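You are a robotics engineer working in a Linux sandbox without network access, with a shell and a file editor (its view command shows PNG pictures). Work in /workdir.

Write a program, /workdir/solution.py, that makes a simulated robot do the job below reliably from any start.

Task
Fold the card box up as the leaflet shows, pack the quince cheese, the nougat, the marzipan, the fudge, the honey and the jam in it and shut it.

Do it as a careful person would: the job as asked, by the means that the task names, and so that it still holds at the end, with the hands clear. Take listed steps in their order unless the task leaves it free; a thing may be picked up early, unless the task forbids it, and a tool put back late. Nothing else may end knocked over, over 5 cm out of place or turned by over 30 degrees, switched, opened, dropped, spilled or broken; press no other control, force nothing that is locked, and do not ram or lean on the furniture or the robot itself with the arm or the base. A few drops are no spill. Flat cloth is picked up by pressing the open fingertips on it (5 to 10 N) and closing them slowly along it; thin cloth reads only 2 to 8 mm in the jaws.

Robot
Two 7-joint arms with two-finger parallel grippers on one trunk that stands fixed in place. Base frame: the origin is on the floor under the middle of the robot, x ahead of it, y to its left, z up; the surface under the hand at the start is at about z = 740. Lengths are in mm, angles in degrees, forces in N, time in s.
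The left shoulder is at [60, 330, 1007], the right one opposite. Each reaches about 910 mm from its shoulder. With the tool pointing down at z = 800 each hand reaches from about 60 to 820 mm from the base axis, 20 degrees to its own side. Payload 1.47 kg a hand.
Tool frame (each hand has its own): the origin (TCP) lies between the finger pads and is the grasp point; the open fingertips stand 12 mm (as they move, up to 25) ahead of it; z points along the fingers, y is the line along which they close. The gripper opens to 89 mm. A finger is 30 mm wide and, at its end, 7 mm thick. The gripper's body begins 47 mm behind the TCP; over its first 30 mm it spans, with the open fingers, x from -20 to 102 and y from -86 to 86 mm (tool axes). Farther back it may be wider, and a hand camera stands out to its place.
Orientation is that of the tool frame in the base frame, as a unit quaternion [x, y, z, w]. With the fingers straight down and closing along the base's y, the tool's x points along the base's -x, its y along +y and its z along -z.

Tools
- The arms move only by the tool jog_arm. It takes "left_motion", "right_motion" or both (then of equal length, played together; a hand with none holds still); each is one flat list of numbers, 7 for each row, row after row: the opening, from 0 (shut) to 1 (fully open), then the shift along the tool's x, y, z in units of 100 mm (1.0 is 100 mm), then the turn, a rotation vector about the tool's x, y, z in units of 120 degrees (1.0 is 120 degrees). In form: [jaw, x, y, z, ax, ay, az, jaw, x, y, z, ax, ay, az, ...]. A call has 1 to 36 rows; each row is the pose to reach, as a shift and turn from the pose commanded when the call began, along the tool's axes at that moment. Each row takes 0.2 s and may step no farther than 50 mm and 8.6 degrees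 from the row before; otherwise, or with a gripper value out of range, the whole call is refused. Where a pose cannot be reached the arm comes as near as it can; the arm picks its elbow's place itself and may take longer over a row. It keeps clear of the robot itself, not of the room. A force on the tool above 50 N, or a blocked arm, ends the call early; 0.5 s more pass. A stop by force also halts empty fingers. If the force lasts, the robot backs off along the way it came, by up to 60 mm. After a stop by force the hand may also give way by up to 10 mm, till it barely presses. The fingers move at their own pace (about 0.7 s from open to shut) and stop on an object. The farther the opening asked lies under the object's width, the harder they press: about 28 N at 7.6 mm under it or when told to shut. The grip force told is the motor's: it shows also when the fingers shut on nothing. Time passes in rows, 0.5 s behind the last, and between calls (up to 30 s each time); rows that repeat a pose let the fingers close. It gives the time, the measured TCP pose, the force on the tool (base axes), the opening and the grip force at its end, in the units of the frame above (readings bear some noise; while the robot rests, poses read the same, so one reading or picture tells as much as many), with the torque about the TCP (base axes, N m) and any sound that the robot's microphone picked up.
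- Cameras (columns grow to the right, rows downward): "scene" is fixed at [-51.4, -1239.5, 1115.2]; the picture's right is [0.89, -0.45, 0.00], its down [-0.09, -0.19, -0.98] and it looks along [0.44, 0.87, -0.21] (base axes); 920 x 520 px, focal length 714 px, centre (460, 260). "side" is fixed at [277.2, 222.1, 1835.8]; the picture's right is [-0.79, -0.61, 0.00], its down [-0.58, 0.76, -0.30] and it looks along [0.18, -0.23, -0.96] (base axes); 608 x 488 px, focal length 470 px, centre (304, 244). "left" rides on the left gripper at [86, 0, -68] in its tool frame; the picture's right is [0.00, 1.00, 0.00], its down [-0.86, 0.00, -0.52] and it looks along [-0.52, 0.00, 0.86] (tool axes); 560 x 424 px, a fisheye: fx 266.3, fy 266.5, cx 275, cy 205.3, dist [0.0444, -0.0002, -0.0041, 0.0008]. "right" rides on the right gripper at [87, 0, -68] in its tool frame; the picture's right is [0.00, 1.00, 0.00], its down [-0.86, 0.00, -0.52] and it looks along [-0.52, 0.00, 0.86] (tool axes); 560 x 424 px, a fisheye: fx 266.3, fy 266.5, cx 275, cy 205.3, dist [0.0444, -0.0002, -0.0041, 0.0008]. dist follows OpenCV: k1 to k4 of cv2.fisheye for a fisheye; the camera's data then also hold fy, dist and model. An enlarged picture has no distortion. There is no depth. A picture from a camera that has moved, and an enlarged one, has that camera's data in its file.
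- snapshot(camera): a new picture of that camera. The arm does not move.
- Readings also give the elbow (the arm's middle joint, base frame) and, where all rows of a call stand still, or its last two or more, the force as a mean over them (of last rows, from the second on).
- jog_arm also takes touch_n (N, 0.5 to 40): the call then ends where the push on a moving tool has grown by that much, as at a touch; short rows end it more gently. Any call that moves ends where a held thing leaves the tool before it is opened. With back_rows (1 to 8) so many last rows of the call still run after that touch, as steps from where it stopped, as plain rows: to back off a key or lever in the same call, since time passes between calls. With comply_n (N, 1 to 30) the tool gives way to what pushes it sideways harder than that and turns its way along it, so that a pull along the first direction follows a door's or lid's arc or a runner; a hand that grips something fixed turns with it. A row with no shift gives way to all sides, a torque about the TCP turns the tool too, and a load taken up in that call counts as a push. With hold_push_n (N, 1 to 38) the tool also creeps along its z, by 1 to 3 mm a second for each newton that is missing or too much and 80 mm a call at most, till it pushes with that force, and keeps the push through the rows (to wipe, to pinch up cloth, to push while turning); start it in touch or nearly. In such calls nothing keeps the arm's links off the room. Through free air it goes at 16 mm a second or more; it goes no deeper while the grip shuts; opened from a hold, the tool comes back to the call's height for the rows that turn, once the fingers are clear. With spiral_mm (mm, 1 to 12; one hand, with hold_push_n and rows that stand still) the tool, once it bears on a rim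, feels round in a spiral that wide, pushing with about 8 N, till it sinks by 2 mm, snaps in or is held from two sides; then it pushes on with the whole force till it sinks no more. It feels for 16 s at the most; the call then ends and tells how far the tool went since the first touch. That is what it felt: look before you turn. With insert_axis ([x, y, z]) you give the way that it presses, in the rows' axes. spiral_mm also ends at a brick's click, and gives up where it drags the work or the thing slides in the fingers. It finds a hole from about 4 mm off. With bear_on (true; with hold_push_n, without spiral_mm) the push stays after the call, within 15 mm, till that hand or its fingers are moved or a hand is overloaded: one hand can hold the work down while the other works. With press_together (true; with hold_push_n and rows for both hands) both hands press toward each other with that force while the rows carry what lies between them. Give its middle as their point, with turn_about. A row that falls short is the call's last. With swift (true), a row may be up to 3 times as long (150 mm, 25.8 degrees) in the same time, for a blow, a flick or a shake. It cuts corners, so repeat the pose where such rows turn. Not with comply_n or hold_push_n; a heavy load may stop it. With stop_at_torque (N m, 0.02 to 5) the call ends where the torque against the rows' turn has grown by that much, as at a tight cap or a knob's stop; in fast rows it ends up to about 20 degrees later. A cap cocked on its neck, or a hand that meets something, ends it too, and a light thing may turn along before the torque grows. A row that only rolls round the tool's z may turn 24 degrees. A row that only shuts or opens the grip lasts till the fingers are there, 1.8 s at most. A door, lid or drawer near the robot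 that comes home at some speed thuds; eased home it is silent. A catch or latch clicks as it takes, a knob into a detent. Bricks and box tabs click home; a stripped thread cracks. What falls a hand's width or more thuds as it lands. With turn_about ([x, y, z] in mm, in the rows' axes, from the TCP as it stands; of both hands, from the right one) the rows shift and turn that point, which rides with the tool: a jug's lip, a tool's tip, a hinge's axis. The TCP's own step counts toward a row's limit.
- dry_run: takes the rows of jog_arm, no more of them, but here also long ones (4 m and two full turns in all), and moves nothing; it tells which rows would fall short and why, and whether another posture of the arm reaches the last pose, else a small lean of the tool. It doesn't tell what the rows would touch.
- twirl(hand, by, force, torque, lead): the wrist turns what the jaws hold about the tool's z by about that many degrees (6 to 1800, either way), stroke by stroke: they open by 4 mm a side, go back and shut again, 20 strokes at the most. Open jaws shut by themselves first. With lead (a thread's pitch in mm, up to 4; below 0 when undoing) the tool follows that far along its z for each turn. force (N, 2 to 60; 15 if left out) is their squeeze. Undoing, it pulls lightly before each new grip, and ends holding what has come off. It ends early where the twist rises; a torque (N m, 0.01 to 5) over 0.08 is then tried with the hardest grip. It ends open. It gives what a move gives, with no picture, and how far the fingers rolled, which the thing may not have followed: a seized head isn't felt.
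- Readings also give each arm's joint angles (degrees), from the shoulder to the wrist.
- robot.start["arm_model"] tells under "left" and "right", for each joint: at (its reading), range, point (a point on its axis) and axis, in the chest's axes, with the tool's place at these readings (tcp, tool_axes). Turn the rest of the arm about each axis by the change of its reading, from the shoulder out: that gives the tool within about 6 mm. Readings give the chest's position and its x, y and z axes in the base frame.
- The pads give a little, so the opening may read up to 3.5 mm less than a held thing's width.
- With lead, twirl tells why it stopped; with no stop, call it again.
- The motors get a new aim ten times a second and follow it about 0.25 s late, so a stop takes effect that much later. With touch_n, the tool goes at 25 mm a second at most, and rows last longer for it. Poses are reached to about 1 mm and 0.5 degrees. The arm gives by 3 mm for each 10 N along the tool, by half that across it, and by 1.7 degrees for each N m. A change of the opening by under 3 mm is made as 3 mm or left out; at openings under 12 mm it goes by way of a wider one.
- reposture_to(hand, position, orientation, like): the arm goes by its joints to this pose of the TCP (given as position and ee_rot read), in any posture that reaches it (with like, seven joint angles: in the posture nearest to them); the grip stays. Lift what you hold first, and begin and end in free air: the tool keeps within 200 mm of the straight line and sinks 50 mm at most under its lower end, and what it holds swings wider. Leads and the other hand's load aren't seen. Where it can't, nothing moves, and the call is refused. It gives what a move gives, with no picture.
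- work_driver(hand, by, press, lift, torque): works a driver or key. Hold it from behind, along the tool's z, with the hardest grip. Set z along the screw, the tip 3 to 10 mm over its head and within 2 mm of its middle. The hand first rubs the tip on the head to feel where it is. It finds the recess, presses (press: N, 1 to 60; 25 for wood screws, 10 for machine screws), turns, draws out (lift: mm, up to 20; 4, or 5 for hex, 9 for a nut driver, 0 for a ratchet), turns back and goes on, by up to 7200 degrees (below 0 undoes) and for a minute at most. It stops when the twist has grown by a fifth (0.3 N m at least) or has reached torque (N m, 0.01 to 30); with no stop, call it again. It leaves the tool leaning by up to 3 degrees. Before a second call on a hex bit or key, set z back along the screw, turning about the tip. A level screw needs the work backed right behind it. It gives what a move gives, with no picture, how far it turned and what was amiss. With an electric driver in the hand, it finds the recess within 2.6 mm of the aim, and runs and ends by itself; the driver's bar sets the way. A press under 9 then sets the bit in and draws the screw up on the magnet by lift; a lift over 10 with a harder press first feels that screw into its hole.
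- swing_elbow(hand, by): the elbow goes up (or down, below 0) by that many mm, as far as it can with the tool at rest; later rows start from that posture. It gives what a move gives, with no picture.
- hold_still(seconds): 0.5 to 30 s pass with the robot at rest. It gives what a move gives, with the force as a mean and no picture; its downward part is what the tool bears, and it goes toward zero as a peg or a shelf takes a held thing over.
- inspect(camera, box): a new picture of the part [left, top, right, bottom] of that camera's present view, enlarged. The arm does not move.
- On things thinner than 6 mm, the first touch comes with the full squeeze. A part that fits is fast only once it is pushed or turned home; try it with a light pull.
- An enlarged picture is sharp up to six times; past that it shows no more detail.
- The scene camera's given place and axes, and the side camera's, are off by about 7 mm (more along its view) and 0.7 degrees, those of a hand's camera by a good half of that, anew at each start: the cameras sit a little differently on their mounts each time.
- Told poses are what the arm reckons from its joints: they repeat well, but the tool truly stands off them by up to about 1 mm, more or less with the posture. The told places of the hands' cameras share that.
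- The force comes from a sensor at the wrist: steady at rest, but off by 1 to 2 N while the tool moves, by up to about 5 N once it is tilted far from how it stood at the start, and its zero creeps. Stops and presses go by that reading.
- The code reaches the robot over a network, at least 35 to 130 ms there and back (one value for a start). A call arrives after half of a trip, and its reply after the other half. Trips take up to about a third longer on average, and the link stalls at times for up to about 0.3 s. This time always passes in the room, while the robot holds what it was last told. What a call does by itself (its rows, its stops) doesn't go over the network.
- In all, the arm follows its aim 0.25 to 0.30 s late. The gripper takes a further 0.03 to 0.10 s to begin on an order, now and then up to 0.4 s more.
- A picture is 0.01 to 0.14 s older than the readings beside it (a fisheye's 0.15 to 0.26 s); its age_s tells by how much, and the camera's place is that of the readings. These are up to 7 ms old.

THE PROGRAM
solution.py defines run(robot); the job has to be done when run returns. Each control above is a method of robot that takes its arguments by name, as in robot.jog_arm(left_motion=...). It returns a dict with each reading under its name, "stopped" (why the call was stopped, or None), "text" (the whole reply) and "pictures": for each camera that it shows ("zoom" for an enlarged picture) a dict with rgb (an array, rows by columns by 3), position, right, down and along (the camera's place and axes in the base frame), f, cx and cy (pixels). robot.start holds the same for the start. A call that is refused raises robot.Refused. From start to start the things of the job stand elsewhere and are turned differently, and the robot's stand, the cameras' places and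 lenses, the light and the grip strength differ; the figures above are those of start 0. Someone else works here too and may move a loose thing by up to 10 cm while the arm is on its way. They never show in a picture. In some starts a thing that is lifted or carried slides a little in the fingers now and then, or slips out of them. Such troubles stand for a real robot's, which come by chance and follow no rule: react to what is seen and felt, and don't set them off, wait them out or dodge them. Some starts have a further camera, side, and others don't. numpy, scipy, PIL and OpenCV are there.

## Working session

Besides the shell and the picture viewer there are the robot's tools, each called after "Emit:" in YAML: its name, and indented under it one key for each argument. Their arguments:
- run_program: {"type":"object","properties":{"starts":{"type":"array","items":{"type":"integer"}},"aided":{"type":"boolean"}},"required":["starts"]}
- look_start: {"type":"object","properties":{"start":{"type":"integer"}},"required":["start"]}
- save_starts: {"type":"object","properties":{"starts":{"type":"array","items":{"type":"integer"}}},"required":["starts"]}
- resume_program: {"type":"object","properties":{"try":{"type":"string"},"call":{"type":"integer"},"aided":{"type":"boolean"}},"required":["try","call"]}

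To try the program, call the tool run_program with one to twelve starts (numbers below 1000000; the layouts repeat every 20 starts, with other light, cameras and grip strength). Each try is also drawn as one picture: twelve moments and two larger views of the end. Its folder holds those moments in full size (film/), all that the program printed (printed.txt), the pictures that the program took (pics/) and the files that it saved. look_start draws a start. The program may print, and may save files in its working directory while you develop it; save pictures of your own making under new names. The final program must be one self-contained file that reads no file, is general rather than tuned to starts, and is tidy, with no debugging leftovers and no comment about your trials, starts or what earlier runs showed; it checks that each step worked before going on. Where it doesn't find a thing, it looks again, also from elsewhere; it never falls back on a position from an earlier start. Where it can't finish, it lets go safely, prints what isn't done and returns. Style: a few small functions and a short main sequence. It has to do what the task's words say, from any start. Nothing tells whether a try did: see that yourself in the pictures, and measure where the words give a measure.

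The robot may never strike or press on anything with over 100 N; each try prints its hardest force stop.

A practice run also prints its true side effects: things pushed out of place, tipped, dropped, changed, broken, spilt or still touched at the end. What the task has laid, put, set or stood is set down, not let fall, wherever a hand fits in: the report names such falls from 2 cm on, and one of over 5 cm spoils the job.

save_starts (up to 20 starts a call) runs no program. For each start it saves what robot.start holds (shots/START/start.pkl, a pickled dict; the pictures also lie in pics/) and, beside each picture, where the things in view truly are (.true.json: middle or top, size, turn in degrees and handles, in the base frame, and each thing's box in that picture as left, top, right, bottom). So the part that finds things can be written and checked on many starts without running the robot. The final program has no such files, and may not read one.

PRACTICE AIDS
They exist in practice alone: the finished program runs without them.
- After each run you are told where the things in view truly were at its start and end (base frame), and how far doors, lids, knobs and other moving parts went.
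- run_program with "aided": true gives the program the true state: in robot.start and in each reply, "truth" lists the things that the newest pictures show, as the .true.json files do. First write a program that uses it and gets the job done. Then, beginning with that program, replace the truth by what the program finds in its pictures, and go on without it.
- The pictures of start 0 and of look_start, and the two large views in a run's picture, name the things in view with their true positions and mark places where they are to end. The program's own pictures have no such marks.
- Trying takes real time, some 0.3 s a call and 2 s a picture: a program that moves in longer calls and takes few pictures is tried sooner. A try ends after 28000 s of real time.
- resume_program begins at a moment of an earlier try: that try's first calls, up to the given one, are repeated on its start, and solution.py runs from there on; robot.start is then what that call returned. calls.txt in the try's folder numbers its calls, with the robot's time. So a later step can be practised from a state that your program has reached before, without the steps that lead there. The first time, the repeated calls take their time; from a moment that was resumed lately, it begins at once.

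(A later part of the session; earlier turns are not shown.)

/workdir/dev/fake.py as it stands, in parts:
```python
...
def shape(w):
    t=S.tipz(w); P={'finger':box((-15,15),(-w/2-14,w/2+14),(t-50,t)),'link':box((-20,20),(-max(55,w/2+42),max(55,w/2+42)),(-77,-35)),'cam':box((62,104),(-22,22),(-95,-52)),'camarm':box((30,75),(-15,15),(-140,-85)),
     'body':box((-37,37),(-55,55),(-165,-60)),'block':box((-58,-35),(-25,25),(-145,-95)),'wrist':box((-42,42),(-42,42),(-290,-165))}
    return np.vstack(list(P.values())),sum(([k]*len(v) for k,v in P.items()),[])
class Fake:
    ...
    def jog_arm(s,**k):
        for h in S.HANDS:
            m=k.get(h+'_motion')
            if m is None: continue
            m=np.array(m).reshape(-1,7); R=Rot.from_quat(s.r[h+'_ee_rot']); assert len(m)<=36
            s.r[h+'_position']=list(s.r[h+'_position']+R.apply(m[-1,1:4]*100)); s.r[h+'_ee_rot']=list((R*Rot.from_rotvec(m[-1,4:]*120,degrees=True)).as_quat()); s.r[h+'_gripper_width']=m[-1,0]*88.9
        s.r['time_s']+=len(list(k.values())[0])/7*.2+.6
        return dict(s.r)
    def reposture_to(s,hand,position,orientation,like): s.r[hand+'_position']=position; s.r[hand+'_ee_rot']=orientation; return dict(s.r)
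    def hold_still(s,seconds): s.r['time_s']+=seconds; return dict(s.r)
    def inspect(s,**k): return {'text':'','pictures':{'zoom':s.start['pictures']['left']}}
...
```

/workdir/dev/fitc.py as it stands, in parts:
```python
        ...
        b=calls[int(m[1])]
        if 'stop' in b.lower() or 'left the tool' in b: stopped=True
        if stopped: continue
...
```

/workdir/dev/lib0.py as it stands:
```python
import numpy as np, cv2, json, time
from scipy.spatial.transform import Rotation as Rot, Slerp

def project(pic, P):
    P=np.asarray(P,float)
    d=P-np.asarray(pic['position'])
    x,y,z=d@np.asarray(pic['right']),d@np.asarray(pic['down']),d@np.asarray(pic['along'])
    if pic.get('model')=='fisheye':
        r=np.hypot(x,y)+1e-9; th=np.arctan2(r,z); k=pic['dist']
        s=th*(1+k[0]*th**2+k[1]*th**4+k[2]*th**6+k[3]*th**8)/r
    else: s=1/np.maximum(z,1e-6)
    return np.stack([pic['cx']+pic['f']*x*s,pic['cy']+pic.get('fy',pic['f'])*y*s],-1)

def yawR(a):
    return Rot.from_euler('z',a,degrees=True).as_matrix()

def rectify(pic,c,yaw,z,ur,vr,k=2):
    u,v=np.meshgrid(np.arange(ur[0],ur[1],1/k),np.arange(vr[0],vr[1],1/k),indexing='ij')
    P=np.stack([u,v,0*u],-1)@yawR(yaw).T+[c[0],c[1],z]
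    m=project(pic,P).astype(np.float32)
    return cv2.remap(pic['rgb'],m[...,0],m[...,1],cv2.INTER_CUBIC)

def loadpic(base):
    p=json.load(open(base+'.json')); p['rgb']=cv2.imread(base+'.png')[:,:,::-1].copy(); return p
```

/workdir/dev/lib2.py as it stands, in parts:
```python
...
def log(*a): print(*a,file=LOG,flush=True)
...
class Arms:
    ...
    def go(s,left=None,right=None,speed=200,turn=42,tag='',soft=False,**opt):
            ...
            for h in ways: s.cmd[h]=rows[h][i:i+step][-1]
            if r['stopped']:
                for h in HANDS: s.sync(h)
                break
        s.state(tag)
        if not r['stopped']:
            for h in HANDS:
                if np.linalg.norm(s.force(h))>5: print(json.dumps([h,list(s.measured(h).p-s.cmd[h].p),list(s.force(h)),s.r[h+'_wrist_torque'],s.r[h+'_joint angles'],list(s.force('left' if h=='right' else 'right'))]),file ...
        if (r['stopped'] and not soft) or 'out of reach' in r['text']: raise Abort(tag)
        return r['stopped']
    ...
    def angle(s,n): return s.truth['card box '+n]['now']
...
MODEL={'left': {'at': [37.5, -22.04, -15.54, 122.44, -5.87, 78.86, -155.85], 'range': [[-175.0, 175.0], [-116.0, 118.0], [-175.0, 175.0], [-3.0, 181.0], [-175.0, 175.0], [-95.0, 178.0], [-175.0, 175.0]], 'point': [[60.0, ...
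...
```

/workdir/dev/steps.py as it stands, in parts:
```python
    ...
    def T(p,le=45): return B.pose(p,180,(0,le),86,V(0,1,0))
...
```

View /workdir/tmp/plan.png

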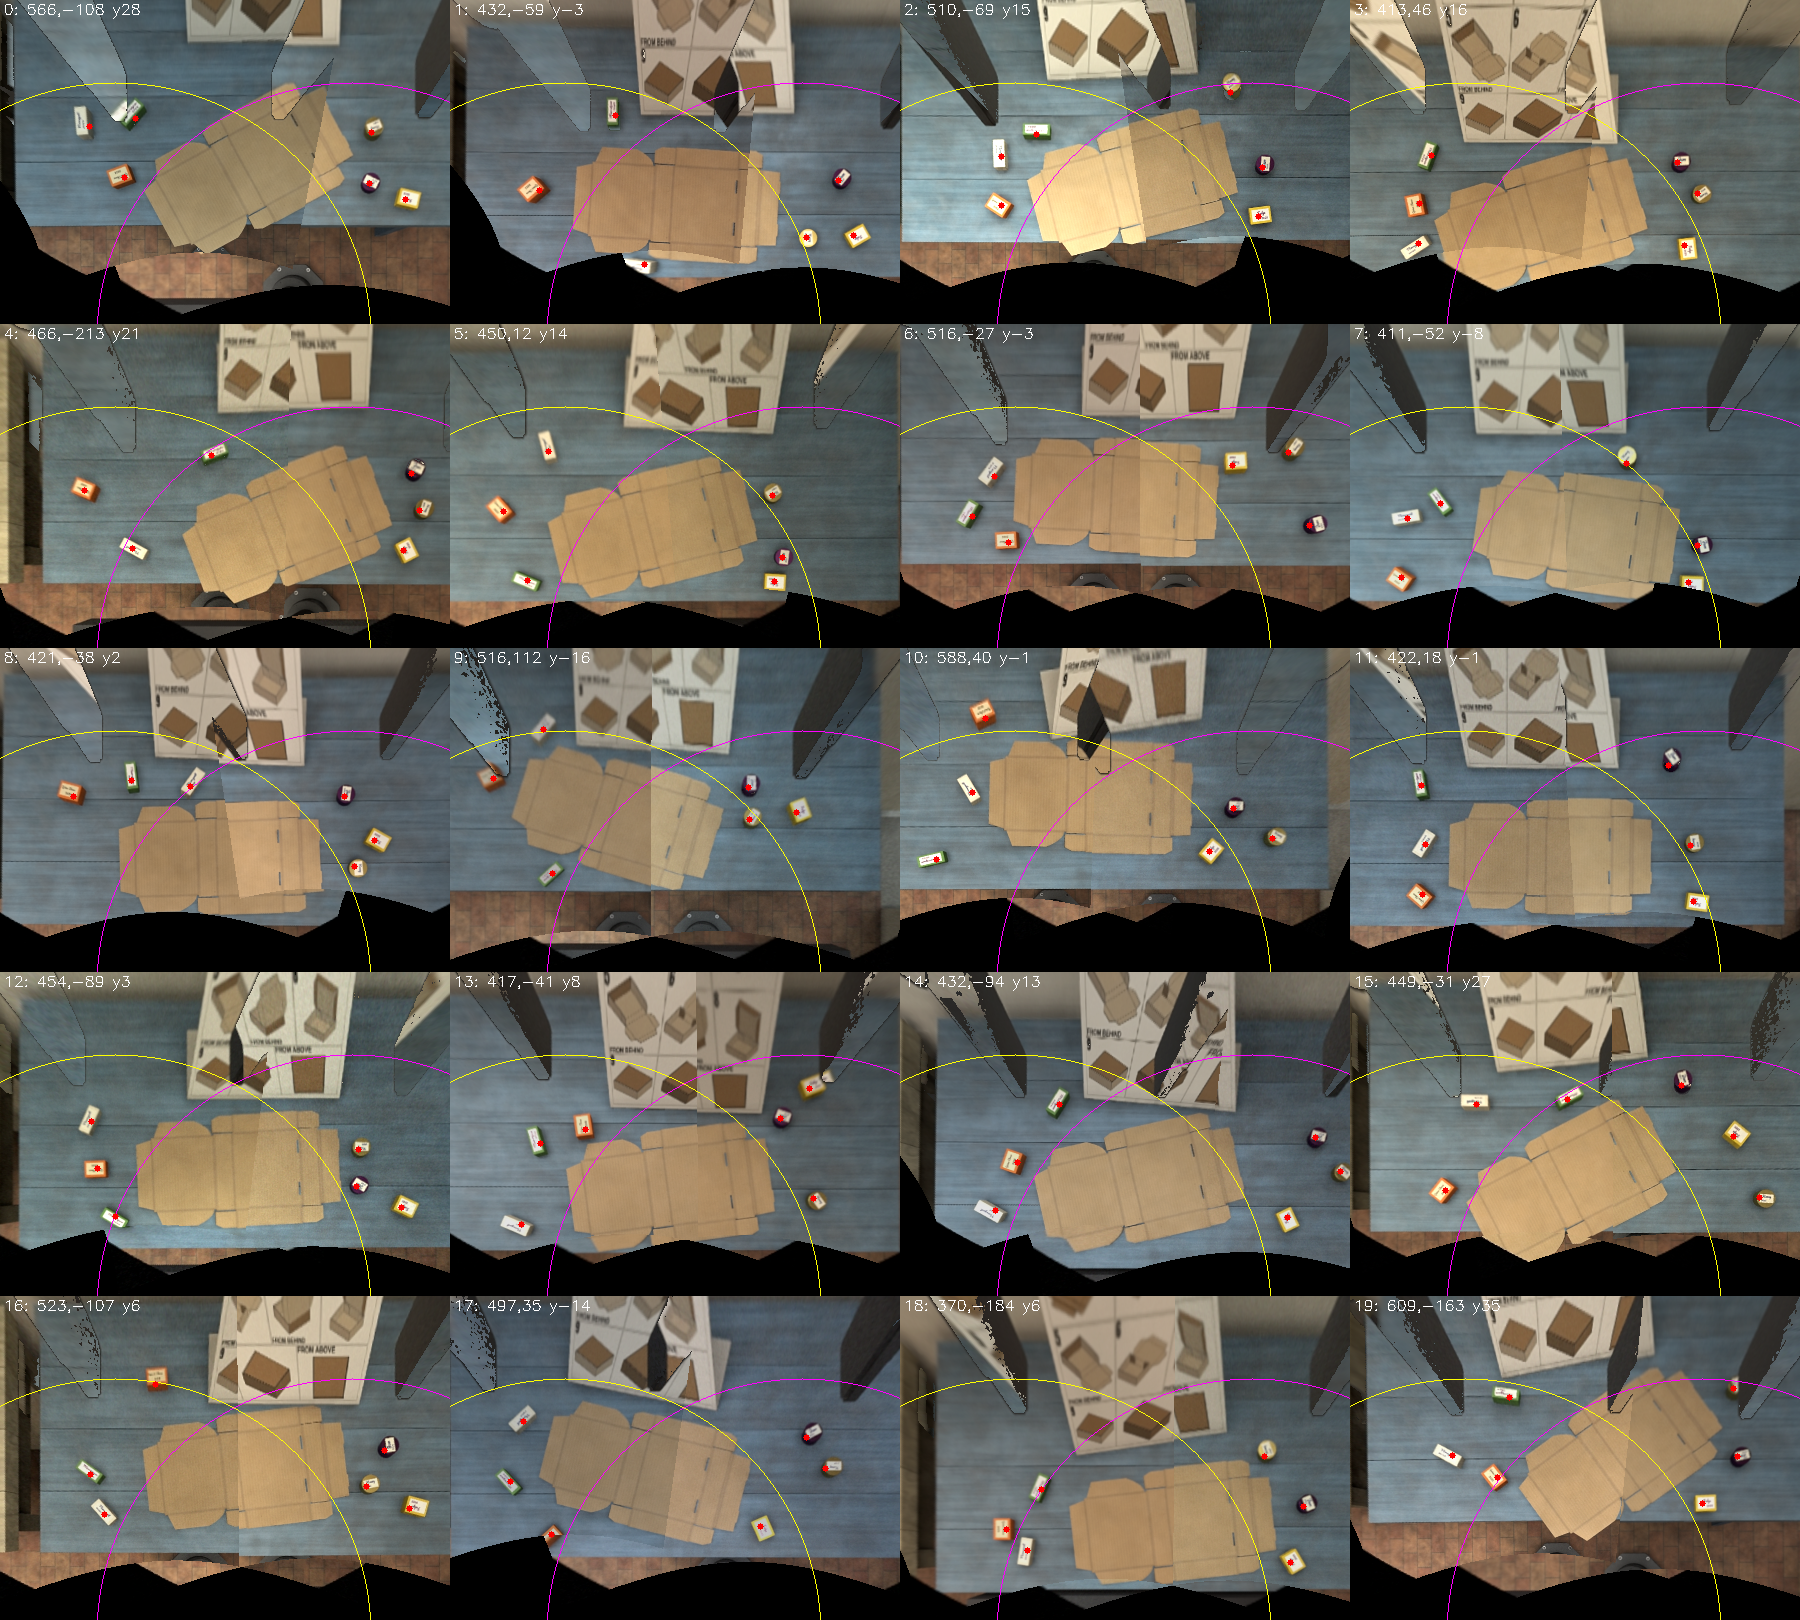

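```bash
cd /workdir; for r in 034 036 039 040 043 044 049 050; do echo "== $r: $(sed -E 's/^#[0-9]+ t[0-9]+ ([a-z0-9 ]*)[^|]*\| (\([-0-9,]*\)y[-0-9]*).*/\1\2/' runs/${r}_start11/log.txt | awk -F'(' '{if($2!=p) printf "%s(%s ", $1,$2; p=$2}')"; done; for r in 040 043 044 049 050 051; do echo "== $r"; sed -n '/^def main/,$p' runs/${r}_start11/solution.py; done
```

```text
== 034: posture (422,18)y-1 touch (422,17)y-1 free (420,18)y-1 hold (421,18)y-1 to edge (421,17)y-1 lift (423,16)y0 free (420,18)y0 ear90 (422,19)y0 ABORT ear90( 
== 036: to hold (420,18)y0 knee90 (421,24)y0 ABORT knee90( 
== 039:  (418,19)y0 lift (418,20)y0 open (418,19)y0 free (417,20)y0 free (415,20)y0 
== 040: low (418,20)y0 18 (418,19)y0 14 (417,19)y-1 0 (417,18)y-1 
== 043:  (414,20)y-1 clamp (415,21)y-1 ear90 (415,20)y-1 load (416,21)y-1 ABORT load( 
== 044: drag (414,-80)y-1 unclamp (414,-81)y-1 touch (415,-80)y-1 load (414,-79)y-2 lift (413,-79)y-2  (410,-84)y-2 touch (410,-83)y-2 load (411,-83)y-2 lift (411,-82)y-1  (409,-87)y-1 touch (410,-86)y-1  (407,-90)y-1 
== 049:  (406,-92)y-1 earend (405,-92)y-1 earoff (406,-92)y-1 pinch (406,-91)y-1 lid42 (406,-92)y-1 wait (406,-91)y-1 lid21 (405,-92)y-1 under (406,-93)y-1 b40 (406,-92)y-1 off (405,-92)y-1 ABORT wall( 
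== 050: to flap (406,-92)y-1 lid14 (405,-92)y-1 b44 (406,-92)y-1 b94 (405,-92)y-1 b105 (406,-92)y-1 off (405,-92)y-1 turn (440,-59)y-90 unclamp (439,-60)y-90 posture (465,-132)y-94 down (451,-146)y-92 grip (449,-153)y-90 lift (447,-153)y-91 ABORT lift( 
== 040
def main(A):
    B=true_frame(A); out=V(0,-1,0); hinge=V(0,-91.5,0)
    PA=lambda a,z,w,le=0,push=(0,0): B.pose(hinge-out*a+Z*z,0,out*le,w,out,(0,*push))
    A.go(right=[PA(-3,20,27),PA(-3,12,31),PA(-3,8,31)],speed=30,tag='low')
    A.go(right=[PA(-2,8,26)]*2,speed=30,tag='26')
    A.go(right=[PA(-2,8,22)]*2,speed=30,tag='22')
    A.go(right=[PA(-2,9,18)]*2,speed=30,tag='18'); A.zoom('pinch',B.P(0,-90,40))
    A.go(right=[PA(-2,10,14)]*2,speed=30,tag='14')
    A.go(right=[PA(0,11,8)]*2,speed=30,tag='8')
    A.go(right=[PA(3,11,0)]*3,speed=30,tag='0'); A.zoom('pinch',B.P(0,-90,40))
    A.go(right=[PA(3,16,0)]*3,speed=30,tag='up'); A.zoom('pinch',B.P(0,-90,40))
    A.go(right=[PA(-12,14,30)]*3,speed=30,tag='open')
    A.go(right=rise(A,'right'),tag='free'); A.zoom('done',B.P(0,-90,40))
== 043
def main(A):
    B=true_frame(A)
    A.go(left=rise(A,'left'))
    A.posture('left',B.pose((0,250,150),0),0); A.posture('right',B.pose((0,-100,150),0),0)
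    clamp(A,true_frame(A))
    B=true_frame(A)
    for s in (1,-1): fold_ear(A,B,'left',s,1)
    A.zoom('ears',B.P(0,90,40),400)
    unclamp(A,B)
    A.go(left=[rise(A,'left'),B.pose((0,350,130),180,w=60),B.pose((0,400,130),270,w=60)],tag='park')
    for s in (-1,1):
        A.go(left=[rise(A,'left'),B.pose((0,400,130),270,w=60)],tag='park')
        keep=hold(A,B,'right',(-s*55,200),(-s*10,-25),33)
        fold_flap(A,true_frame(A),keep,V(s*102,250,0),V(s,0,0),40,270,21,112,2,le=15)
        A.go(right=rise(A,'right'))
    A.go(left=[rise(A,'left'),B.pose((0,400,130),180,w=60)],tag='park')
    keep=hold(A,B,'right',(0,185),(0,-30),36)
    fold_flap(A,true_frame(A),keep,V(0,315.5,0),V(0,1,0),42.5,180,24,162,7,le=30)
    A.go(right=rise(A,'right')); A.go(left=B.pose((0,400,200),180,w=60),right=B.pose((0,-100,200),0)); A.zoom('done',B.P(0,150,40),500)
== 044
def main(A):
    B=true_frame(A)
    A.cmd['right'].w=0
    B=Frame(B.P(0,-100),B.yaw)
    A.go(right=B.pose((0,-88,18),0,(0,0),0),speed=80,tag='drag')
    unclamp(A,B); B=true_frame(A)
    A.go(left=[rise(A,'left'),B.pose((0,350,130),180,w=60),B.pose((0,400,130),270,w=60)],tag='park')
    for s in (-1,1):
        A.go(left=[rise(A,'left'),B.pose((0,400,130),270,w=60)],tag='park')
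        keep=hold(A,B,'right',(-s*55,200),(-s*10,-25),29)
        fold_flap(A,true_frame(A),keep,V(s*102,250,0),V(s,0,0),40,270,21,112,2,le=15)
        A.go(right=rise(A,'right'))
    A.go(left=[rise(A,'left'),B.pose((0,400,130),180,w=60)],tag='park')
    keep=hold(A,B,'right',(0,185),(0,-30),33)
    fold_flap(A,true_frame(A),keep,V(0,315.5,0),V(0,1,0),42.5,180,24,162,7,le=30)
    A.go(right=rise(A,'right')); A.go(left=B.pose((0,400,200),180,w=60),right=B.pose((0,-100,200),0)); A.zoom('done',B.P(0,150,40),500)
== 049
def main(A):
    B=true_frame(A)
    A.cmd['right'].w=0
    A.go(left=B.pose((0,250,110),180))
    for s in (1,-1): reear(A,true_frame(A),'left',s,1,155,7)
    A.go(left=B.pose((0,250,110),180))
    B=true_frame(A); raise_lid(A,B)
    if A.truth['card box lid flap']['centre'][2]<900: raise Abort('wall')
    to=Frame((440,-60),-90); turn_box(A,true_frame(A),to); unclamp(A,to); A.zoom('turned',to.P(0,50,100),450)
    B=true_frame(A)
    A.go(right=B.pose((250,0,120),90))
    for n in ITEMS:
        if n=='honey': A.go(left=B.pose((-250,0,120),90))
        pack(A,B,n)
    A.go(right=B.pose((250,0,120),90)); A.zoom('packed',to.P(0,50,100),450,'side')
== 050
def main(A):
    B=true_frame(A)
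    A.cmd['right'].w=0
    B=true_frame(A); raise_lid(A,B)
    if A.truth['card box lid flap']['centre'][2]<900: raise Abort('wall')
    to=Frame((440,-60),-90); turn_box(A,true_frame(A),to); unclamp(A,to); A.zoom('turned',to.P(0,50,100),450)
    B=true_frame(A)
    A.go(right=B.pose((250,0,120),90))
    for n in ITEMS:
        if n=='honey': A.go(left=B.pose((-250,0,120),90))
        pack(A,B,n)
    A.go(right=B.pose((250,0,120),90)); A.zoom('packed',to.P(0,50,100),450,'side')
== 051
def main(A):
    A.cmd['right'].w=0
    B=true_frame(A)
    A.go(left=B.pose((0,480,200),90))
    to=Frame((410,60),-90); turn_box(A,B,to); unclamp(A,to)
    B=true_frame(A)
    A.go(right=B.pose((300,0,120),90))
    for n in ITEMS:
        if n=='honey': A.go(left=B.pose((-300,0,120),90))
        pack(A,B,n)
    A.go(right=B.pose((250,0,120),90)); A.zoom('packed',to.P(0,50,100),450,'side')
    close_lid(A,true_frame(A))
```

```bash
cd /workdir; cat > tmp/col.py <<'E'
import sys,pickle,json,glob
sys.path.insert(0,'dev')
from lib0 import *
import collections
S=collections.defaultdict(list)
for s in range(20):
    st=pickle.load(open(f'shots/{s}/start.pkl','rb')); T={}
    for f in glob.glob(f'shots/{s}/pics/*.true.json'):
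        for t in json.load(open(f))['things']: T[t['name']]=t
    b=T['card box']
    for cam in ('left','right'):
        p=st['pictures'][cam]; im=p['rgb'].astype(float)+2
        def col(P):
            m=project(p,np.array(P)); ok=(m[:,0]>2)&(m[:,0]<557)&(m[:,1]>2)&(m[:,1]<421)
            if ok.mean()<.7: return None
            c=np.median(im[m[ok,1].round().astype(int),m[ok,0].round().astype(int)],0); return np.array([np.log(c[0]/c[2]),np.log(c[1]**2/c[0]/c[2]),np.log(c.mean())])
        g=lambda us,vs,c,yaw,z:[np.r_[c[:2],z]+yawR(yaw)@[u,v,0] for u in us for v in vs]
        card=col(g(range(-60,61,20),range(-60,250,20),b['centre'],b['yaw'],743)); tab=col(g([175,185],range(-150,300,20),b['centre'],b['yaw'],740))
        if card is None or tab is None: continue
        S['card'].append(card); S['table'].append(tab); S['table-card'].append(tab-card)
        for n,r in (('quince cheese',19),('fudge',19),('nougat',13),('marzipan',13),('honey',22),('jam',22)):
            if n in T:
                t=T[n]; c=col(g([-1,0,1],[-r,r],t['centre'],t['yaw']+(90 if n in('nougat','marzipan') else 0),t['centre'][2]*2-740))
                if c is not None: S[n+'-card'].append(c-card)
np.set_printoptions(precision=2,suppress=True)
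for k,v in S.items(): print(k,len(v),*np.percentile(v,[3,50,97],axis=0).T)
print({k:(v if k!='rgb' else v.shape) for k,v in p.items()}); print(st.keys()); print(T['nougat'],T['fudge'],T['honey'])
E
python3 tmp/col.py
```

```text
card 40 [0.38 0.52 0.62] [0.09 0.15 0.2 ] [4.67 5.01 5.22]
table 40 [-0.26 -0.14 -0.06] [0.04 0.08 0.13] [4.37 4.72 4.94]
table-card 40 [-0.73 -0.66 -0.61] [-0.08 -0.06 -0.02] [-0.42 -0.3  -0.21]
quince cheese-card 27 [-0.34  0.31  0.65] [-0.24 -0.1  -0.01] [-0.15 -0.01  0.1 ]
nougat-card 30 [-0.52 -0.39 -0.33] [-0.12 -0.06 -0.02] [-0.11  0.21  0.41]
marzipan-card 35 [-0.52 -0.37 -0.29] [-0.1   0.15  0.37] [-0.26 -0.07  0.17]
honey-card 31 [-0.37 -0.02  0.24] [0.01 0.17 0.3 ] [-0.87 -0.49 -0.12]
fudge-card 25 [-0.4   0.18  0.58] [-0.05  0.31  0.61] [-0.18  0.    0.14]
jam-card 31 [-0.57 -0.45 -0.34] [-1.69 -0.87 -0.24] [-1.63 -0.98 -0.44]
{'position': array([ 325.9, -208.2, 1132.5]), 'right': array([-0.,  1.,  0.]), 'down': array([ 0.86, -0.  ,  0.52]), 'along': array([ 0.52,  0.  , -0.86]), 'f': 266.3, 'cx': 275.0, 'cy': 205.3, 'fy': 266.5, 'dist': array([ 0.04, -0.  , -0.  ,  0.  ]), 'model': 'fisheye', 'age_s': 0.242, 'rgb': (424, 560, 3)}
dict_keys(['stopped', 'text', 'time_s', 'left_position', 'left_ee_rot', 'left_ft_force', 'left_wrist_torque', 'left_gripper_width', 'left_gripper_force', 'left_joint angles', 'left_elbow', 'right_position', 'right_ee_rot', 'right_ft_force', 'right_wrist_torque', 'right_gripper_width', 'right_gripper_force', 'right_joint angles', 'right_elbow', 'chest position', 'chest axes', 'pictures', 'arm_model'])
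{'name': 'nougat', 'centre': [557.0, 365.0, 749.0], 'size': [30.0, 72.0, 18.0], 'yaw': 151.0, 'tilt': 0, 'foot_top_z': [740.0, 758.0], 'box': [409, 179, 451, 216]} {'name': 'fudge', 'centre': [425.0, -330.0, 750.0], 'size': [56.0, 44.0, 20.0], 'yaw': -88.0, 'tilt': 0, 'foot_top_z': [740.0, 760.0], 'box': [3, 120, 39, 156]} {'name': 'honey', 'centre': [744.0, -416.0, 751.0], 'size': [48.0, 48.0, 22.0], 'yaw': -162.0, 'tilt': 0, 'foot_top_z': [740.0, 762.0], 'box': [43, 260, 65, 283]}
```

```bash
cd /workdir; for r in 034 036 039; do echo "== $r"; sed -n '/^def main/,$p' runs/${r}_start11/solution.py; done; grep -E 'ear|hold|load|lift' runs/036_start11/log.txt | cut -c1-150 | head -24; cut -c1-170 runs/039_start11/log.txt | sed -E 's/Lfe=[0-9]+ Ls=[0-9]+ //' | head -16;  cut -c1-170 runs/040_start11/log.txt | sed -E 's/Lfe=[0-9]+ Ls=[0-9]+ //'
```

```text
== 034
def main(A):
    B=true_frame(A)
    A.posture('right',B.pose((0,-250,150),-90),-90); A.posture('left',B.pose((0,150,150),0),0)
    for s in (1,-1): fold_side(A,s)
    B=true_frame(A)
    keep=hold(A,B,'left',(0,60),(0,28),32)
    B=true_frame(A)
    for s in (1,-1): fold_ear(A,B,'right',s,-1,148)
    front(A,true_frame(A),keep)
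== 036
def main(A):
    B=true_frame(A)
    keep=hold(A,B,'left',(0,60),(0,28),32)
    B=true_frame(A)
    for s in (1,-1): fold_ear(A,B,'right',s,-1,148)
    front(A,true_frame(A),keep)
== 039
def main(A):
    B=true_frame(A)
    A.go(left=rise(A,'left',60))
    keep=hold(A,B,'left',(0,60),(0,28),32)
    front(A,true_frame(A),keep)
#1 t64 to hold | (420,18)y0 Lbe=-13 Ls=86 Rbe=-13 Rs=86 | L:w0 R:w60 
#3 t66 hold | (420,18)y0 Lbe=-13 Ls=86 Rbe=-13 Rs=86 | L:F(-1,1,27)w0 R:w60 
#5 t71 ear30 | (420,18)y0 Lbe=-13 Ls=86 Rbe=-13 Rfe=34 | L:F(-0,1,26)w0 R:w0 
#6 t75 ear90 | (420,18)y0 Lbe=-13 Ls=86 Rbe=-13 Rfe=117 Rs=84 | L:F(-0,1,27)w0 R:e(1,-1,0)F(0,-1,0)w26 
#7 t76 earend | (420,18)y0 Lbe=-13 Ls=86 Rbe=-13 Rfe=149 Rs=86 | L:F(-0,1,27)w0 R:w22 
#8 t78 earback | (420,18)y0 Lbe=-13 Ls=86 Rbe=-13 Rfe=90 Rs=84 | L:F(-1,1,27)w0 R:e(1,-2,0)w25 
#9 t79 earoff | (420,18)y0 Lbe=-13 Ls=86 Rbe=-13 Rfe=78 | L:F(-1,1,27)w0 R:e(0,-2,-0)w25 
#10 t80 earfree | (420,18)y0 Lbe=-13 Ls=86 Rbe=-13 Rfe=78 Rs=84 | L:F(-0,1,27)w0 R:e(-0,-2,1)w25 
#12 t85 ear30 | (420,18)y0 Lbe=-13 Lfe=34 Ls=86 Rbe=-13 | L:F(-1,1,27)w0 R:e(0,-2,-0)w0 
#13 t89 ear90 | (420,18)y0 Lbe=-13 Lfe=112 Ls=86 Rbe=-13 Rs=84 | L:F(-0,1,27)w0 R:e(0,-1,-1)F(-1,-1,-1)w26 
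#14 t90 earend | (420,18)y0 Lbe=-13 Lfe=147 Ls=87 Rbe=-13 Rs=84 | L:F(-0,1,27)w0 R:w22 
#15 t92 earback | (420,18)y0 Lbe=-13 Lfe=91 Ls=86 Rbe=-13 | L:F(-0,1,27)w0 R:w26 
#16 t93 earoff | (420,18)y0 Lbe=-13 Lfe=74 Ls=86 Rbe=-13 | L:F(-1,1,27)w0 R:w26 
#17 t94 earfree | (420,18)y0 Lbe=-13 Lfe=74 Ls=86 Rbe=-13 Rs=84 | L:F(0,1,27)w0 R:w26 
#19 t99 load | (420,18)y0 Lbe=-13 Lfe=74 Rbe=-13 Rfe=78 | L:F(1,13,27)w0 R:e(0,2,-1)F(0,-17,1)w89 
#20 t101 lift | (420,18)y0 iw=16 Lbe=-13 Lfe=74 Rbe=-13 Rfe=78 wt=29 | L:F(-0,6,28)w0 R:F(0,-10,4)w89 
#1 t95  | (418,19)y0 Lbe=-13 Rbe=-13 Rs=84 | L:w0 R:w26 
#2 t96 to hold | (418,19)y0 Lbe=-13 Rbe=-13 Rs=84 | L:w0 R:w26 
#3 t98 touch | (418,19)y0 Lbe=-13 Rbe=-13 Rs=84 | L:e(-1,0,-1)F(0,-1,15)w0 R:w26 
#4 t99 hold | (418,19)y0 Lbe=-13 Rbe=-13 Rs=84 | L:F(-1,0,31)w0 R:w26 
#5 t102 to edge | (418,19)y0 Lbe=-13 Lfe=74 Rbe=-13 Rfe=78 | L:F(-2,0,32)w0 R:w86 
#6 t104 load | (418,19)y0 Lbe=-13 Lfe=74 Rbe=-13 Rfe=78 | L:F(0,12,32)w0 R:e(0,2,-1)F(2,-19,2)w89 
#7 t107 lift | (418,19)y0 iw=16 Lbe=-13 Lfe=74 Rbe=-13 Rfe=78 wt=61 | L:F(0,1,29)w0 R:e(0,1,3)F(-3,-6,9)w89 
#8 t108 knee90 | (418,19)y0 fw=3 iw=13 Lbe=-13 Lfe=74 Rbe=-13 Rfe=78 wt=75 | L:F(1,2,29)w0 R:e(0,2,1)F(0,-4,3)w88 
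#9 t109 over | (418,19)y0 fw=4 iw=12 Lbe=-13 Lfe=74 Rbe=-13 Rfe=78 wt=116 | L:F(1,2,29)w0 R:e(-1,1,-1)F(0,-3,2)w87 
#10 t114 wait | (418,19)y0 fw=4 iw=11 Lbe=-13 Lfe=74 Rbe=-13 Rfe=78 wt=117 | L:F(1,2,29)w0 R:e(-1,1,-1)F(0,-3,2)w87 
#11 t115 back | (418,19)y0 iw=3 Lbe=-13 Lfe=74 Rbe=-13 Rfe=78 wt=66 | L:F(1,-0,28)w0 R:w86 
#12 t116 to edge | (418,19)y0 iw=3 Lbe=-13 Lfe=74 Rbe=-13 Rfe=78 wt=67 | L:F(0,-0,29)w0 R:w86 
#13 t118 load | (418,19)y0 iw=5 Lbe=-13 Lfe=74 Rbe=-13 Rfe=78 wt=88 | L:F(-1,12,33)w0 R:e(0,5,-0)F(3,-10,2)w89 
#14 t120 lift | (418,20)y0 fw=66 iw=3 Lbe=-13 Lfe=83 Rbe=-13 Rfe=84 wt=70 | L:F(-0,4,30)w0 R:e(0,2,-0)F(1,-6,5)w88 
#15 t121 up | (418,20)y0 fw=86 iw=3 Lbe=-13 Lfe=97 Rbe=-13 Rfe=95 wt=61 | L:F(-0,5,30)w0 R:e(0,2,0)F(1,-3,1)w87 
#16 t123 lean | (418,20)y0 fw=86 iw=3 Lbe=-13 Lfe=96 Rbe=-13 Rfe=94 wt=60 | L:F(-0,5,30)w0 R:e(-0,2,-0)F(-1,-3,-1)w87 
#1 t132 low | (418,20)y0 fw=89 iw=56 Lbe=-13 Lfe=90 Rbe=-13 Rfe=90 wt=98 | L:F(-0,4,30)w0 R:e(1,0,2)F(0,-1,5)w30 
#2 t133 26 | (418,20)y0 fw=89 iw=59 Lbe=-13 Lfe=90 Rbe=-13 Rfe=90 wt=98 | L:F(-0,4,30)w0 R:e(1,1,1)F(0,-1,4)w28 
#3 t134 22 | (418,20)y0 fw=89 iw=62 Lbe=-13 Lfe=90 Rbe=-13 Rfe=90 wt=97 | L:F(-0,4,30)w0 R:e(1,2,1)F(0,1,2)w26 
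#4 t136 18 | (418,19)y0 fw=89 iw=64 Lbe=-13 Lfe=90 Rbe=-13 Rfe=90 wt=96 | L:F(-0,4,30)w0 R:e(1,3,0)F(2,6,-2)w25 
#7 t138 14 | (417,19)y-1 fw=89 iw=81 Lbe=-13 Lfe=90 Rbe=-13 Rfe=90 wt=84 | L:F(0,3,29)w0 R:e(0,2,-1)F(1,5,-3)w21 
#8 t139 8 | (417,19)y-1 fw=89 iw=88 Lbe=-13 Lfe=90 Rbe=-13 Rfe=90 wt=80 | L:F(0,2,30)w0 R:e(0,2,-1)F(0,4,-1)w19 
#9 t140 0 | (417,18)y-1 fw=89 iw=93 Lbe=-13 Lfe=90 Rbe=-13 Rfe=90 wt=77 | L:F(-0,2,29)w0 R:e(0,2,-1)F(1,6,-3)w18 
#11 t142 up | (417,18)y-1 TILT1 fw=90 iw=110 Lbe=-13 Lfe=90 Rbe=-13 Rfe=90 wt=70 | L:F(-1,3,31)w0 R:e(0,-1,-3)F(1,2,-7)w10 
#13 t143 open | (417,18)y-1 fw=90 iw=97 Lbe=-13 Lfe=90 Rbe=-13 Rfe=90 wt=82 | L:F(-0,2,30)w0 R:w30  heard: click, click
#14 t144 free | (417,18)y-1 fw=90 iw=97 Lbe=-13 Ls=90 Rbe=-13 Rfe=90 wt=82 | L:F(-0,2,30)w0 R:e(2,-1,-0)w30 
```

```bash
cd /workdir; cat > tmp/outl.py <<'E'
import sys,pickle,json,glob
sys.path.insert(0,'dev')
from lib0 import *
acc=[];ref=None
for s,cam in [(11,'left'),(8,'left'),(1,'left'),(6,'left'),(7,'left'),(12,'left'),(13,'left'),(16,'left'),(5,'left'),(14,'left'),(6,'right'),(12,'right'),(16,'right'),(8,'right'),(2,'left'),(10,'left')]:
    st=pickle.load(open(f'shots/{s}/start.pkl','rb')); T={}
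    for f in glob.glob(f'shots/{s}/pics/*.true.json'):
        for t in json.load(open(f))['things']: T[t['name']]=t
    b=T['card box']; p=st['pictures'][cam]
    im=rectify(p,b['centre'],b['yaw'],742,(-175,175),(-220,380),3).astype(np.float32)
    ok=(im.max(-1)>40).astype(np.float32); g=np.clip((im[...,0]-im[...,2])/(im.sum(-1)+9),-.03,.15)
    if ref is None: ref=g
    W=np.eye(3,dtype=np.float32)
    try: _,W=cv2.findTransformECC(ref,g,W,cv2.MOTION_HOMOGRAPHY,(3,60,1e-5),ok.astype(np.uint8),15)
    except Exception as e: continue
    f=lambda a:cv2.warpPerspective(a,W,g.shape[::-1],flags=cv2.INTER_LINEAR|cv2.WARP_INVERSE_MAP)
    acc.append((f(im),f(ok),W))
im=sum(a*o[...,None] for a,o,_ in acc)/(sum(o for _,o,_ in acc)[...,None]+1e-6)
im=np.clip(im*1.2,0,255).astype(np.uint8)[:,:,::-1].copy()
for v in range(-200,380,20): cv2.line(im,((v+220)*3,0),((v+220)*3,1050),(255,255,255) if v%100==0 else (90,90,90),1); cv2.putText(im,str(v),((v+220)*3+2,520),0,.45,(0,0,255),1)
for u in range(-160,175,20): cv2.line(im,(0,(u+175)*3),(1800,(u+175)*3),(90,90,90),1); cv2.putText(im,str(u),(2,(u+175)*3-2),0,.45,(0,255,255),1)
cv2.imwrite('tmp/rect.png',im[:560]); print(len(acc)); np.set_printoptions(precision=6); print(p['position'],p['along'],p['dist'],st['left_ee_rot'],st['left_position'])
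E
python3 tmp/outl.py
```

```text
16
[ 378.4  331.2 1078.4] [ 0.5176  0.0025 -0.8556] [ 0.0444 -0.0002 -0.0041  0.0008] [-0.001, 1.0, 0.0, 0.001] [464.4, 331.4, 1011.4]
```

View /workdir/tmp/rect.png

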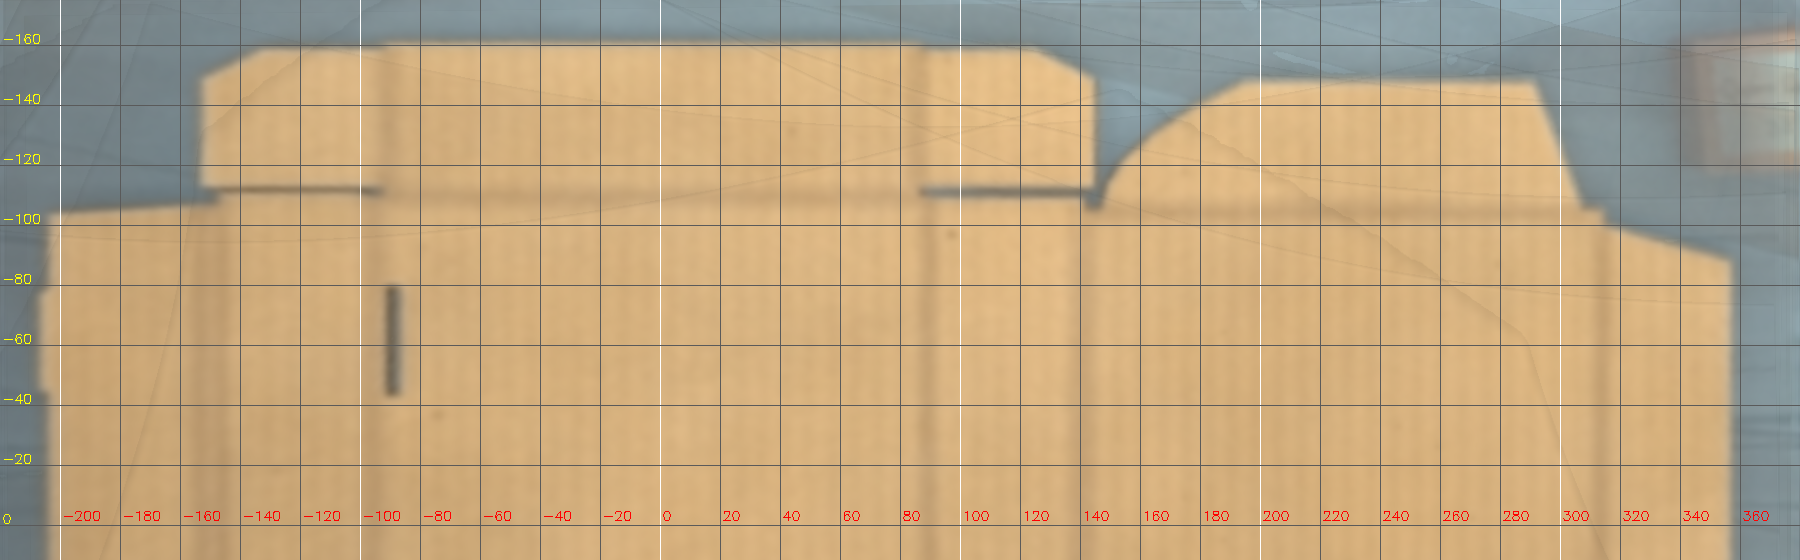

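```bash
mkdir -p /workdir/src; cd /workdir; cat > src/a_arms.py <<'E'
"""Fold the card box, pack the six sweets and shut the lid.

Places on the box are (u, v, z): u across it, v from its middle toward the lid, z over the table.
"""
from dataclasses import dataclass, field, replace

import cv2
import numpy as np
from scipy.optimize import least_squares, linear_sum_assignment
from scipy.spatial.transform import Rotation

U, V, Z = np.eye(3)
SIDE = {'left': 1, 'right': -1}
OPEN = 88.9
POINTING_DOWN = np.diag([-1.0, 1.0, -1.0])


class Failed(Exception):
    """A step did not work."""


# ---------------------------------------------------------------- geometry

def vec(*parts):
    return np.array(parts, float)


def cos_sin(degrees):
    return np.cos(np.radians(degrees)), np.sin(np.radians(degrees))


def turned(rotvec):
    return Rotation.from_rotvec(rotvec, degrees=True).as_matrix()


def arc(out, degrees):
    """The level direction `out`, swung up by that angle."""
    c, s = cos_sin(degrees)
    return out * c + Z * s


def finger_reach(opening):
    """How far the fingertips stand ahead of the TCP."""
    return np.sqrt(55 ** 2 - (opening / 2 - 9) ** 2) - 30


@dataclass
class Pose:
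    """A hand's place, axes and opening, and the force that it is to exert there."""
    p: np.ndarray
    axes: np.ndarray
    opening: float
    push: np.ndarray = field(default_factory=lambda: np.zeros(3))

    def shifted(self, by):
        return replace(self, p=self.p + by, push=np.zeros(3))

    def toward(self, other, part):
        turn = Rotation.from_matrix(self.axes.T @ other.axes).as_rotvec(degrees=True)
        return Pose(self.p + (other.p - self.p) * part, self.axes @ turned(turn * part),
                    self.opening + (other.opening - self.opening) * part)


@dataclass
class Frame:
    """A place on the table and a heading; for the box also the angles of its creases."""
    origin: np.ndarray
    yaw: float = 0.0
    folds: dict = field(default_factory=dict)

    @property
    def axes(self):
        return turned(Z * self.yaw)

    def at(self, points):
        return self.origin + np.asarray(points, float) @ self.axes.T

    def local(self, points):
        return (points - self.origin) @ self.axes

    def folded(self, folds):
        return replace(self, folds={**self.folds, **folds})

    def toward(self, other, part):
        return replace(self, origin=self.origin + (other.origin - self.origin) * part,
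                       yaw=self.yaw + (other.yaw - self.yaw) * part)

    def pose(self, tip, yaw=0, lean=(0, 0), opening=0, pad=(0, 0, 0), push=(0, 0, 0)):
        """Fingertips at `tip`, or with `pad` only the finger on that side; the hand leans toward +u, +v."""
        axes = self.axes @ turned([-lean[1], lean[0], 0]) @ turned(Z * yaw) @ POINTING_DOWN
        finger = np.sign(axes[:, 1] @ self.axes @ pad)
        offset = vec(0, finger * opening / 2, finger_reach(opening))
        return Pose(self.at(tip) - axes @ offset, axes, opening, self.axes @ push)


# ---------------------------------------------------------------- arms

class Arms:
    """Moves the hands through poses in the base frame, allowing for the arms' give."""

    def __init__(self, robot):
        self.robot = robot
        self.reading = robot.start
        self.model = robot.start['arm_model']
        self.sent = {hand: self.measured(hand) for hand in SIDE}
        self.aim = dict(self.sent)
        self.clicks = 0

    def measured(self, hand):
        axes = Rotation.from_quat(self.reading[hand + '_ee_rot']).as_matrix()
        return Pose(vec(*self.reading[hand + '_position']), axes, self.reading[hand + '_gripper_width'])

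    def force(self, hand):
        return vec(*self.reading[hand + '_ft_force'])

    def give(self, hand, push):
        """How far the arm yields when it exerts this force."""
        model = self.model[hand]
        turns = np.subtract(self.reading[hand + '_joint angles'], model['at'])
        axes, shift, joints = np.eye(3), np.zeros(3), []
        for axis, point, turn in zip(np.array(model['axis']), np.array(model['point']), turns):
            joints.append((axes @ axis, axes @ point + shift))
            step = turned(axis * turn)
            axes, shift = axes @ step, shift + axes @ (point - step @ point)
        tcp = axes @ model['tcp'] + shift
        levers = np.array([np.cross(axis, tcp - point) for axis, point in joints])
        return 1e-6 * levers.T @ levers @ push + push * min(0.26, 8.8 / (np.linalg.norm(push) + 1e-9))

    def rows(self, ways, speed):
        """Cuts the hands' ways, played together, into rows."""
        rows = {hand: [self.sent[hand]] for hand in ways}
        for i in range(max(map(len, ways.values()))):
            legs, count = {}, 1
            for hand, way in ways.items():
                self.aim[hand] = pose = way[min(i, len(way) - 1)]
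                start, end = legs[hand] = rows[hand][-1], pose.shifted(self.give(hand, pose.push))
                turn = np.degrees(Rotation.from_matrix(start.axes.T @ end.axes).magnitude())
                count = max(count, np.linalg.norm(end.p - start.p) / (0.2 * speed), turn / 8.4)
            count = int(np.ceil(count - 1e-6))
            for hand, (start, end) in legs.items():
                rows[hand] += [start.toward(end, k / count) for k in range(1, count + 1)]
        return {hand: poses[1:] for hand, poses in rows.items()}

    def motion(self, hand, poses):
        base, numbers = self.sent[hand], []
        for pose in poses:
            turn = Rotation.from_matrix(base.axes.T @ pose.axes).as_rotvec(degrees=True)
            numbers += [np.clip(pose.opening / OPEN, 0, 1), *(pose.p - base.p) @ base.axes / 100, *turn / 120]
        return [float(number) for number in numbers]

    def go(self, speed=200, touch=None, **ways):
        """Moves each named hand through its pose or poses. With `touch` (N), tells whether it met something."""
        rows = self.rows({hand: way if isinstance(way, list) else [way] for hand, way in ways.items()}, speed)
        total = max(map(len, rows.values()))
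        for part in np.array_split(np.arange(total), -(-total // 36)):
            orders = {hand + '_motion': self.motion(hand, [rows[hand][i] for i in part]) for hand in rows}
            self.reading = self.robot.jog_arm(**orders, **({'touch_n': touch} if touch else {}))
            self.clicks += self.reading['text'].count('click')
            self.sent.update({hand: rows[hand][part[-1]] for hand in rows})
            stopped = self.reading['stopped']
            if stopped or 'out of reach' in self.reading['text']:
                for hand in SIDE:
                    self.sent[hand] = self.aim[hand] = replace(self.measured(hand), opening=self.sent[hand].opening)
                if touch and stopped and 'left the tool' not in stopped:
                    return True
                raise Failed(stopped or 'a pose is out of reach')
        return False

    def travel(self, hand, pose):
        """Goes through free air to this pose, elbow up."""
        side = SIDE[hand]
        shoulder = np.degrees(np.arctan2(330 - side * pose.p[1], pose.p[0] - 60))
        yaw = np.degrees(np.arctan2(-pose.axes[1, 0], -pose.axes[0, 0]))
        like = [shoulder, 0, 0, 120, 0, 60, np.clip((shoulder + side * yaw) % 360 - 180, -170, 170)]
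        try:
            self.reading = self.robot.reposture_to(
                hand=hand, position=pose.p.tolist(), orientation=Rotation.from_matrix(pose.axes).as_quat().tolist(),
                like=[float(angle) for angle in like])
        except self.robot.Refused as refusal:
            raise Failed(str(refusal))
        there = self.measured(hand) if self.reading['stopped'] else pose
        self.sent[hand] = self.aim[hand] = replace(there, opening=self.sent[hand].opening)
        if self.reading['stopped']:
            raise Failed(self.reading['stopped'])

    def wait(self, seconds):
        self.reading = self.robot.hold_still(seconds=seconds)
        self.clicks += self.reading['text'].count('click')

    def above(self, hand, z):
        """The pose straight over where the hand is."""
        return replace(self.sent[hand], p=vec(*self.aim[hand].p[:2], z))

    def snapshot(self, hand):
        self.wait(0.5)
        return self.robot.snapshot(camera=hand)['pictures'][hand]
E
cat > src/harness.py <<'E'

# ---- dev harness
import sys, json, pickle, traceback
np.set_printoptions(precision=1, suppress=True, linewidth=220)
LOG=open('log.txt','w'); FULL=open('full.txt','w'); TRUTH={}; NOW={}; N=[0]; SHOTS=[]
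def log(*a): print(*a,file=LOG,flush=True)
def fm(v,d=0): return '('+','.join(f'{x:.{d}f}' for x in v)+')'
SHORT={'left side':'Ls','right side':'Rs','left front ear':'Lfe','right front ear':'Rfe','left back ear':'Lbe','right back ear':'Rbe','front wall':'fw','wall top':'wt','inner wall':'iw','back wall':'bw','lid':'lid','lid flap':'flap','left lid wing':'Lw','right lid wing':'Rw'}
def note(r):
    if r.get('truth'):
        NOW.clear(); NOW.update({t['name']:t for t in r['truth']}); TRUTH.update(NOW)
class Spy:
    def __init__(s,robot):
        s.r=robot; s.Refused=robot.Refused; s.start=dict(robot.start); s.start.setdefault('arm_model',MODEL); note(s.start)
    def __getattr__(s,name):
        def f(**k):
            N[0]+=1
            try: r=getattr(s.r,name)(**k)
            except s.Refused as e: log('REFUSED',name,str(e)[:200]); raise
            note(r); print(f'#{N[0]}',name,r['text'],file=FULL,flush=True)
            if name=='snapshot': SHOTS.append((N[0],where(),k['camera'],r['pictures'][k['camera']],dict(TRUTH)))
            return r
        return f
def where():
    st=[f for f in traceback.extract_stack() if f.name not in ('where','f','go','travel','wait','wrapped','state','snapshot','run','_run','<module>') and f.filename==where.__code__.co_filename]
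    return f'{st[-1].name}:{st[-1].lineno}' if st else '?'
LAST={}
def state(A,tag=''):
    b=TRUTH.get('card box',{}); r=A.reading; a=[]
    for n,t in sorted(NOW.items()):
        if 'now' in t and abs(t['now']-LAST.get(n,0))>1.5: a.append(f"{SHORT.get(n[9:],n)}={t['now']:.0f}"); LAST[n]=t['now']
    e=''
    for h in SIDE:
        d=A.measured(h).p-A.aim[h].p; F=A.force(h); D=np.linalg.norm(A.measured(h).p-A.sent[h].p); q=r[h+'_joint angles']
        lim=[f'j{i+1}={q[i]:.0f}' for i,(lo,hi) in enumerate(A.model[h]['range']) if min(q[i]-lo,hi-q[i])<6]
        e+=f' {h[0].upper()}:'+(f'e{fm(d)}' if np.linalg.norm(d)>1.5 else '')+(f'F{fm(F)}' if np.linalg.norm(F)>1.5 else '')+f"w{r[h+'_gripper_width']:.0f}"+(f' D{D:.0f}' if D>24 else '')+''.join(' '+x for x in lim)
    snd=[l for l in r['text'].split('\n') if 'heard' in l or 'out of reach' in l]
    log(f"#{N[0]} t{r['time_s']:.0f} {where()}{tag} | {fm(b.get('centre',[0])[:2])}y{b.get('yaw',0):.0f}{' TILT%d'%b['tilt'] if b.get('tilt') else ''} {' '.join(a)} |{e}",(r['stopped'] or '')[:70],*[x[:170] for x in snd])
def spy_on(name):
    old=getattr(Arms,name)
    def wrapped(self,*a,**k):
        try: return old(self,*a,**k)
        finally:
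            if not(name=='wait' and a[0]<=.5): state(self,{'go':'','travel':' T','wait':' W'}[name])
    setattr(Arms,name,wrapped)
for _n in ('go','travel','wait'): spy_on(_n)
def zoom(A,name,P,w=400,cam='scene'):
    R=A.robot; sc=R.start.get('pictures',{}).get(cam) or R.snapshot(camera=cam)['pictures'][cam]
    d=np.array(P)-sc['position']; c=np.array([sc['cx'],sc['cy']])+sc['f']*np.array([d@sc['right'],d@sc['down']])/(d@sc['along']); h=w*sc['f']/np.linalg.norm(d)/2
    H,W=sc['rgb'].shape[:2]; a=W/H
    r=R.inspect(camera=cam,box=[max(0,c[0]-h),max(0,c[1]-h/a),min(W,c[0]+h),min(H,c[1]+h/a)])
    cv2.imwrite(f'z_{N[0]:03d}_{name}.png',r['pictures']['zoom']['rgb'][:,:,::-1])
def true_box(folds={}):
    b=TRUTH['card box']; return Frame(vec(*b['centre'][:2],740),b['yaw'],dict(folds))
_run=globals().get('run')
def run(robot):
    try: (globals().get('experiment') or _run)(Spy(robot))
    except Exception: log('EXC',traceback.format_exc()[-900:])
    finally: pickle.dump([s for s in SHOTS if s[2] in SIDE],open('shots.pkl','wb'))
E
grep '^MODEL=' dev/lib2.py > src/model.py
cat > src/exp.py <<'E'

def experiment(robot):
    A=Arms(robot); T=Frame(vec(0,0,740))
    for h,e in SIDE.items(): A.travel(h,T.pose((330,e*430,310),e*30))
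    A.go(left=replace(A.sent['left'],opening=0),right=replace(A.sent['right'],opening=0))
    for h,e in SIDE.items():
        A.snapshot(h)
        for x,y,z,yaw in ((330,130,310,-10),(480,120,280,90),(470,150,280,180),(470,250,280,270),(440,40,110,270),(440,0,110,90)):
            A.travel(h,T.pose((x,e*y,z),e*yaw)); A.snapshot(h)
        A.travel(h,T.pose((330,e*430,310),e*30))
E
cat > dev/mk <<'E'
#!/bin/bash
# mk [exp|dev|final]
cd /workdir; case ${1:-dev} in exp) cat src/[a-e]_*.py src/model.py src/harness.py src/exp.py;; dev) cat src/[a-e]_*.py src/model.py src/harness.py;; final) cat src/[a-e]_*.py;; esac > solution.py; python3 -m py_compile solution.py
E
chmod +x dev/mk; dev/mk exp
```

```text
(no output)
```

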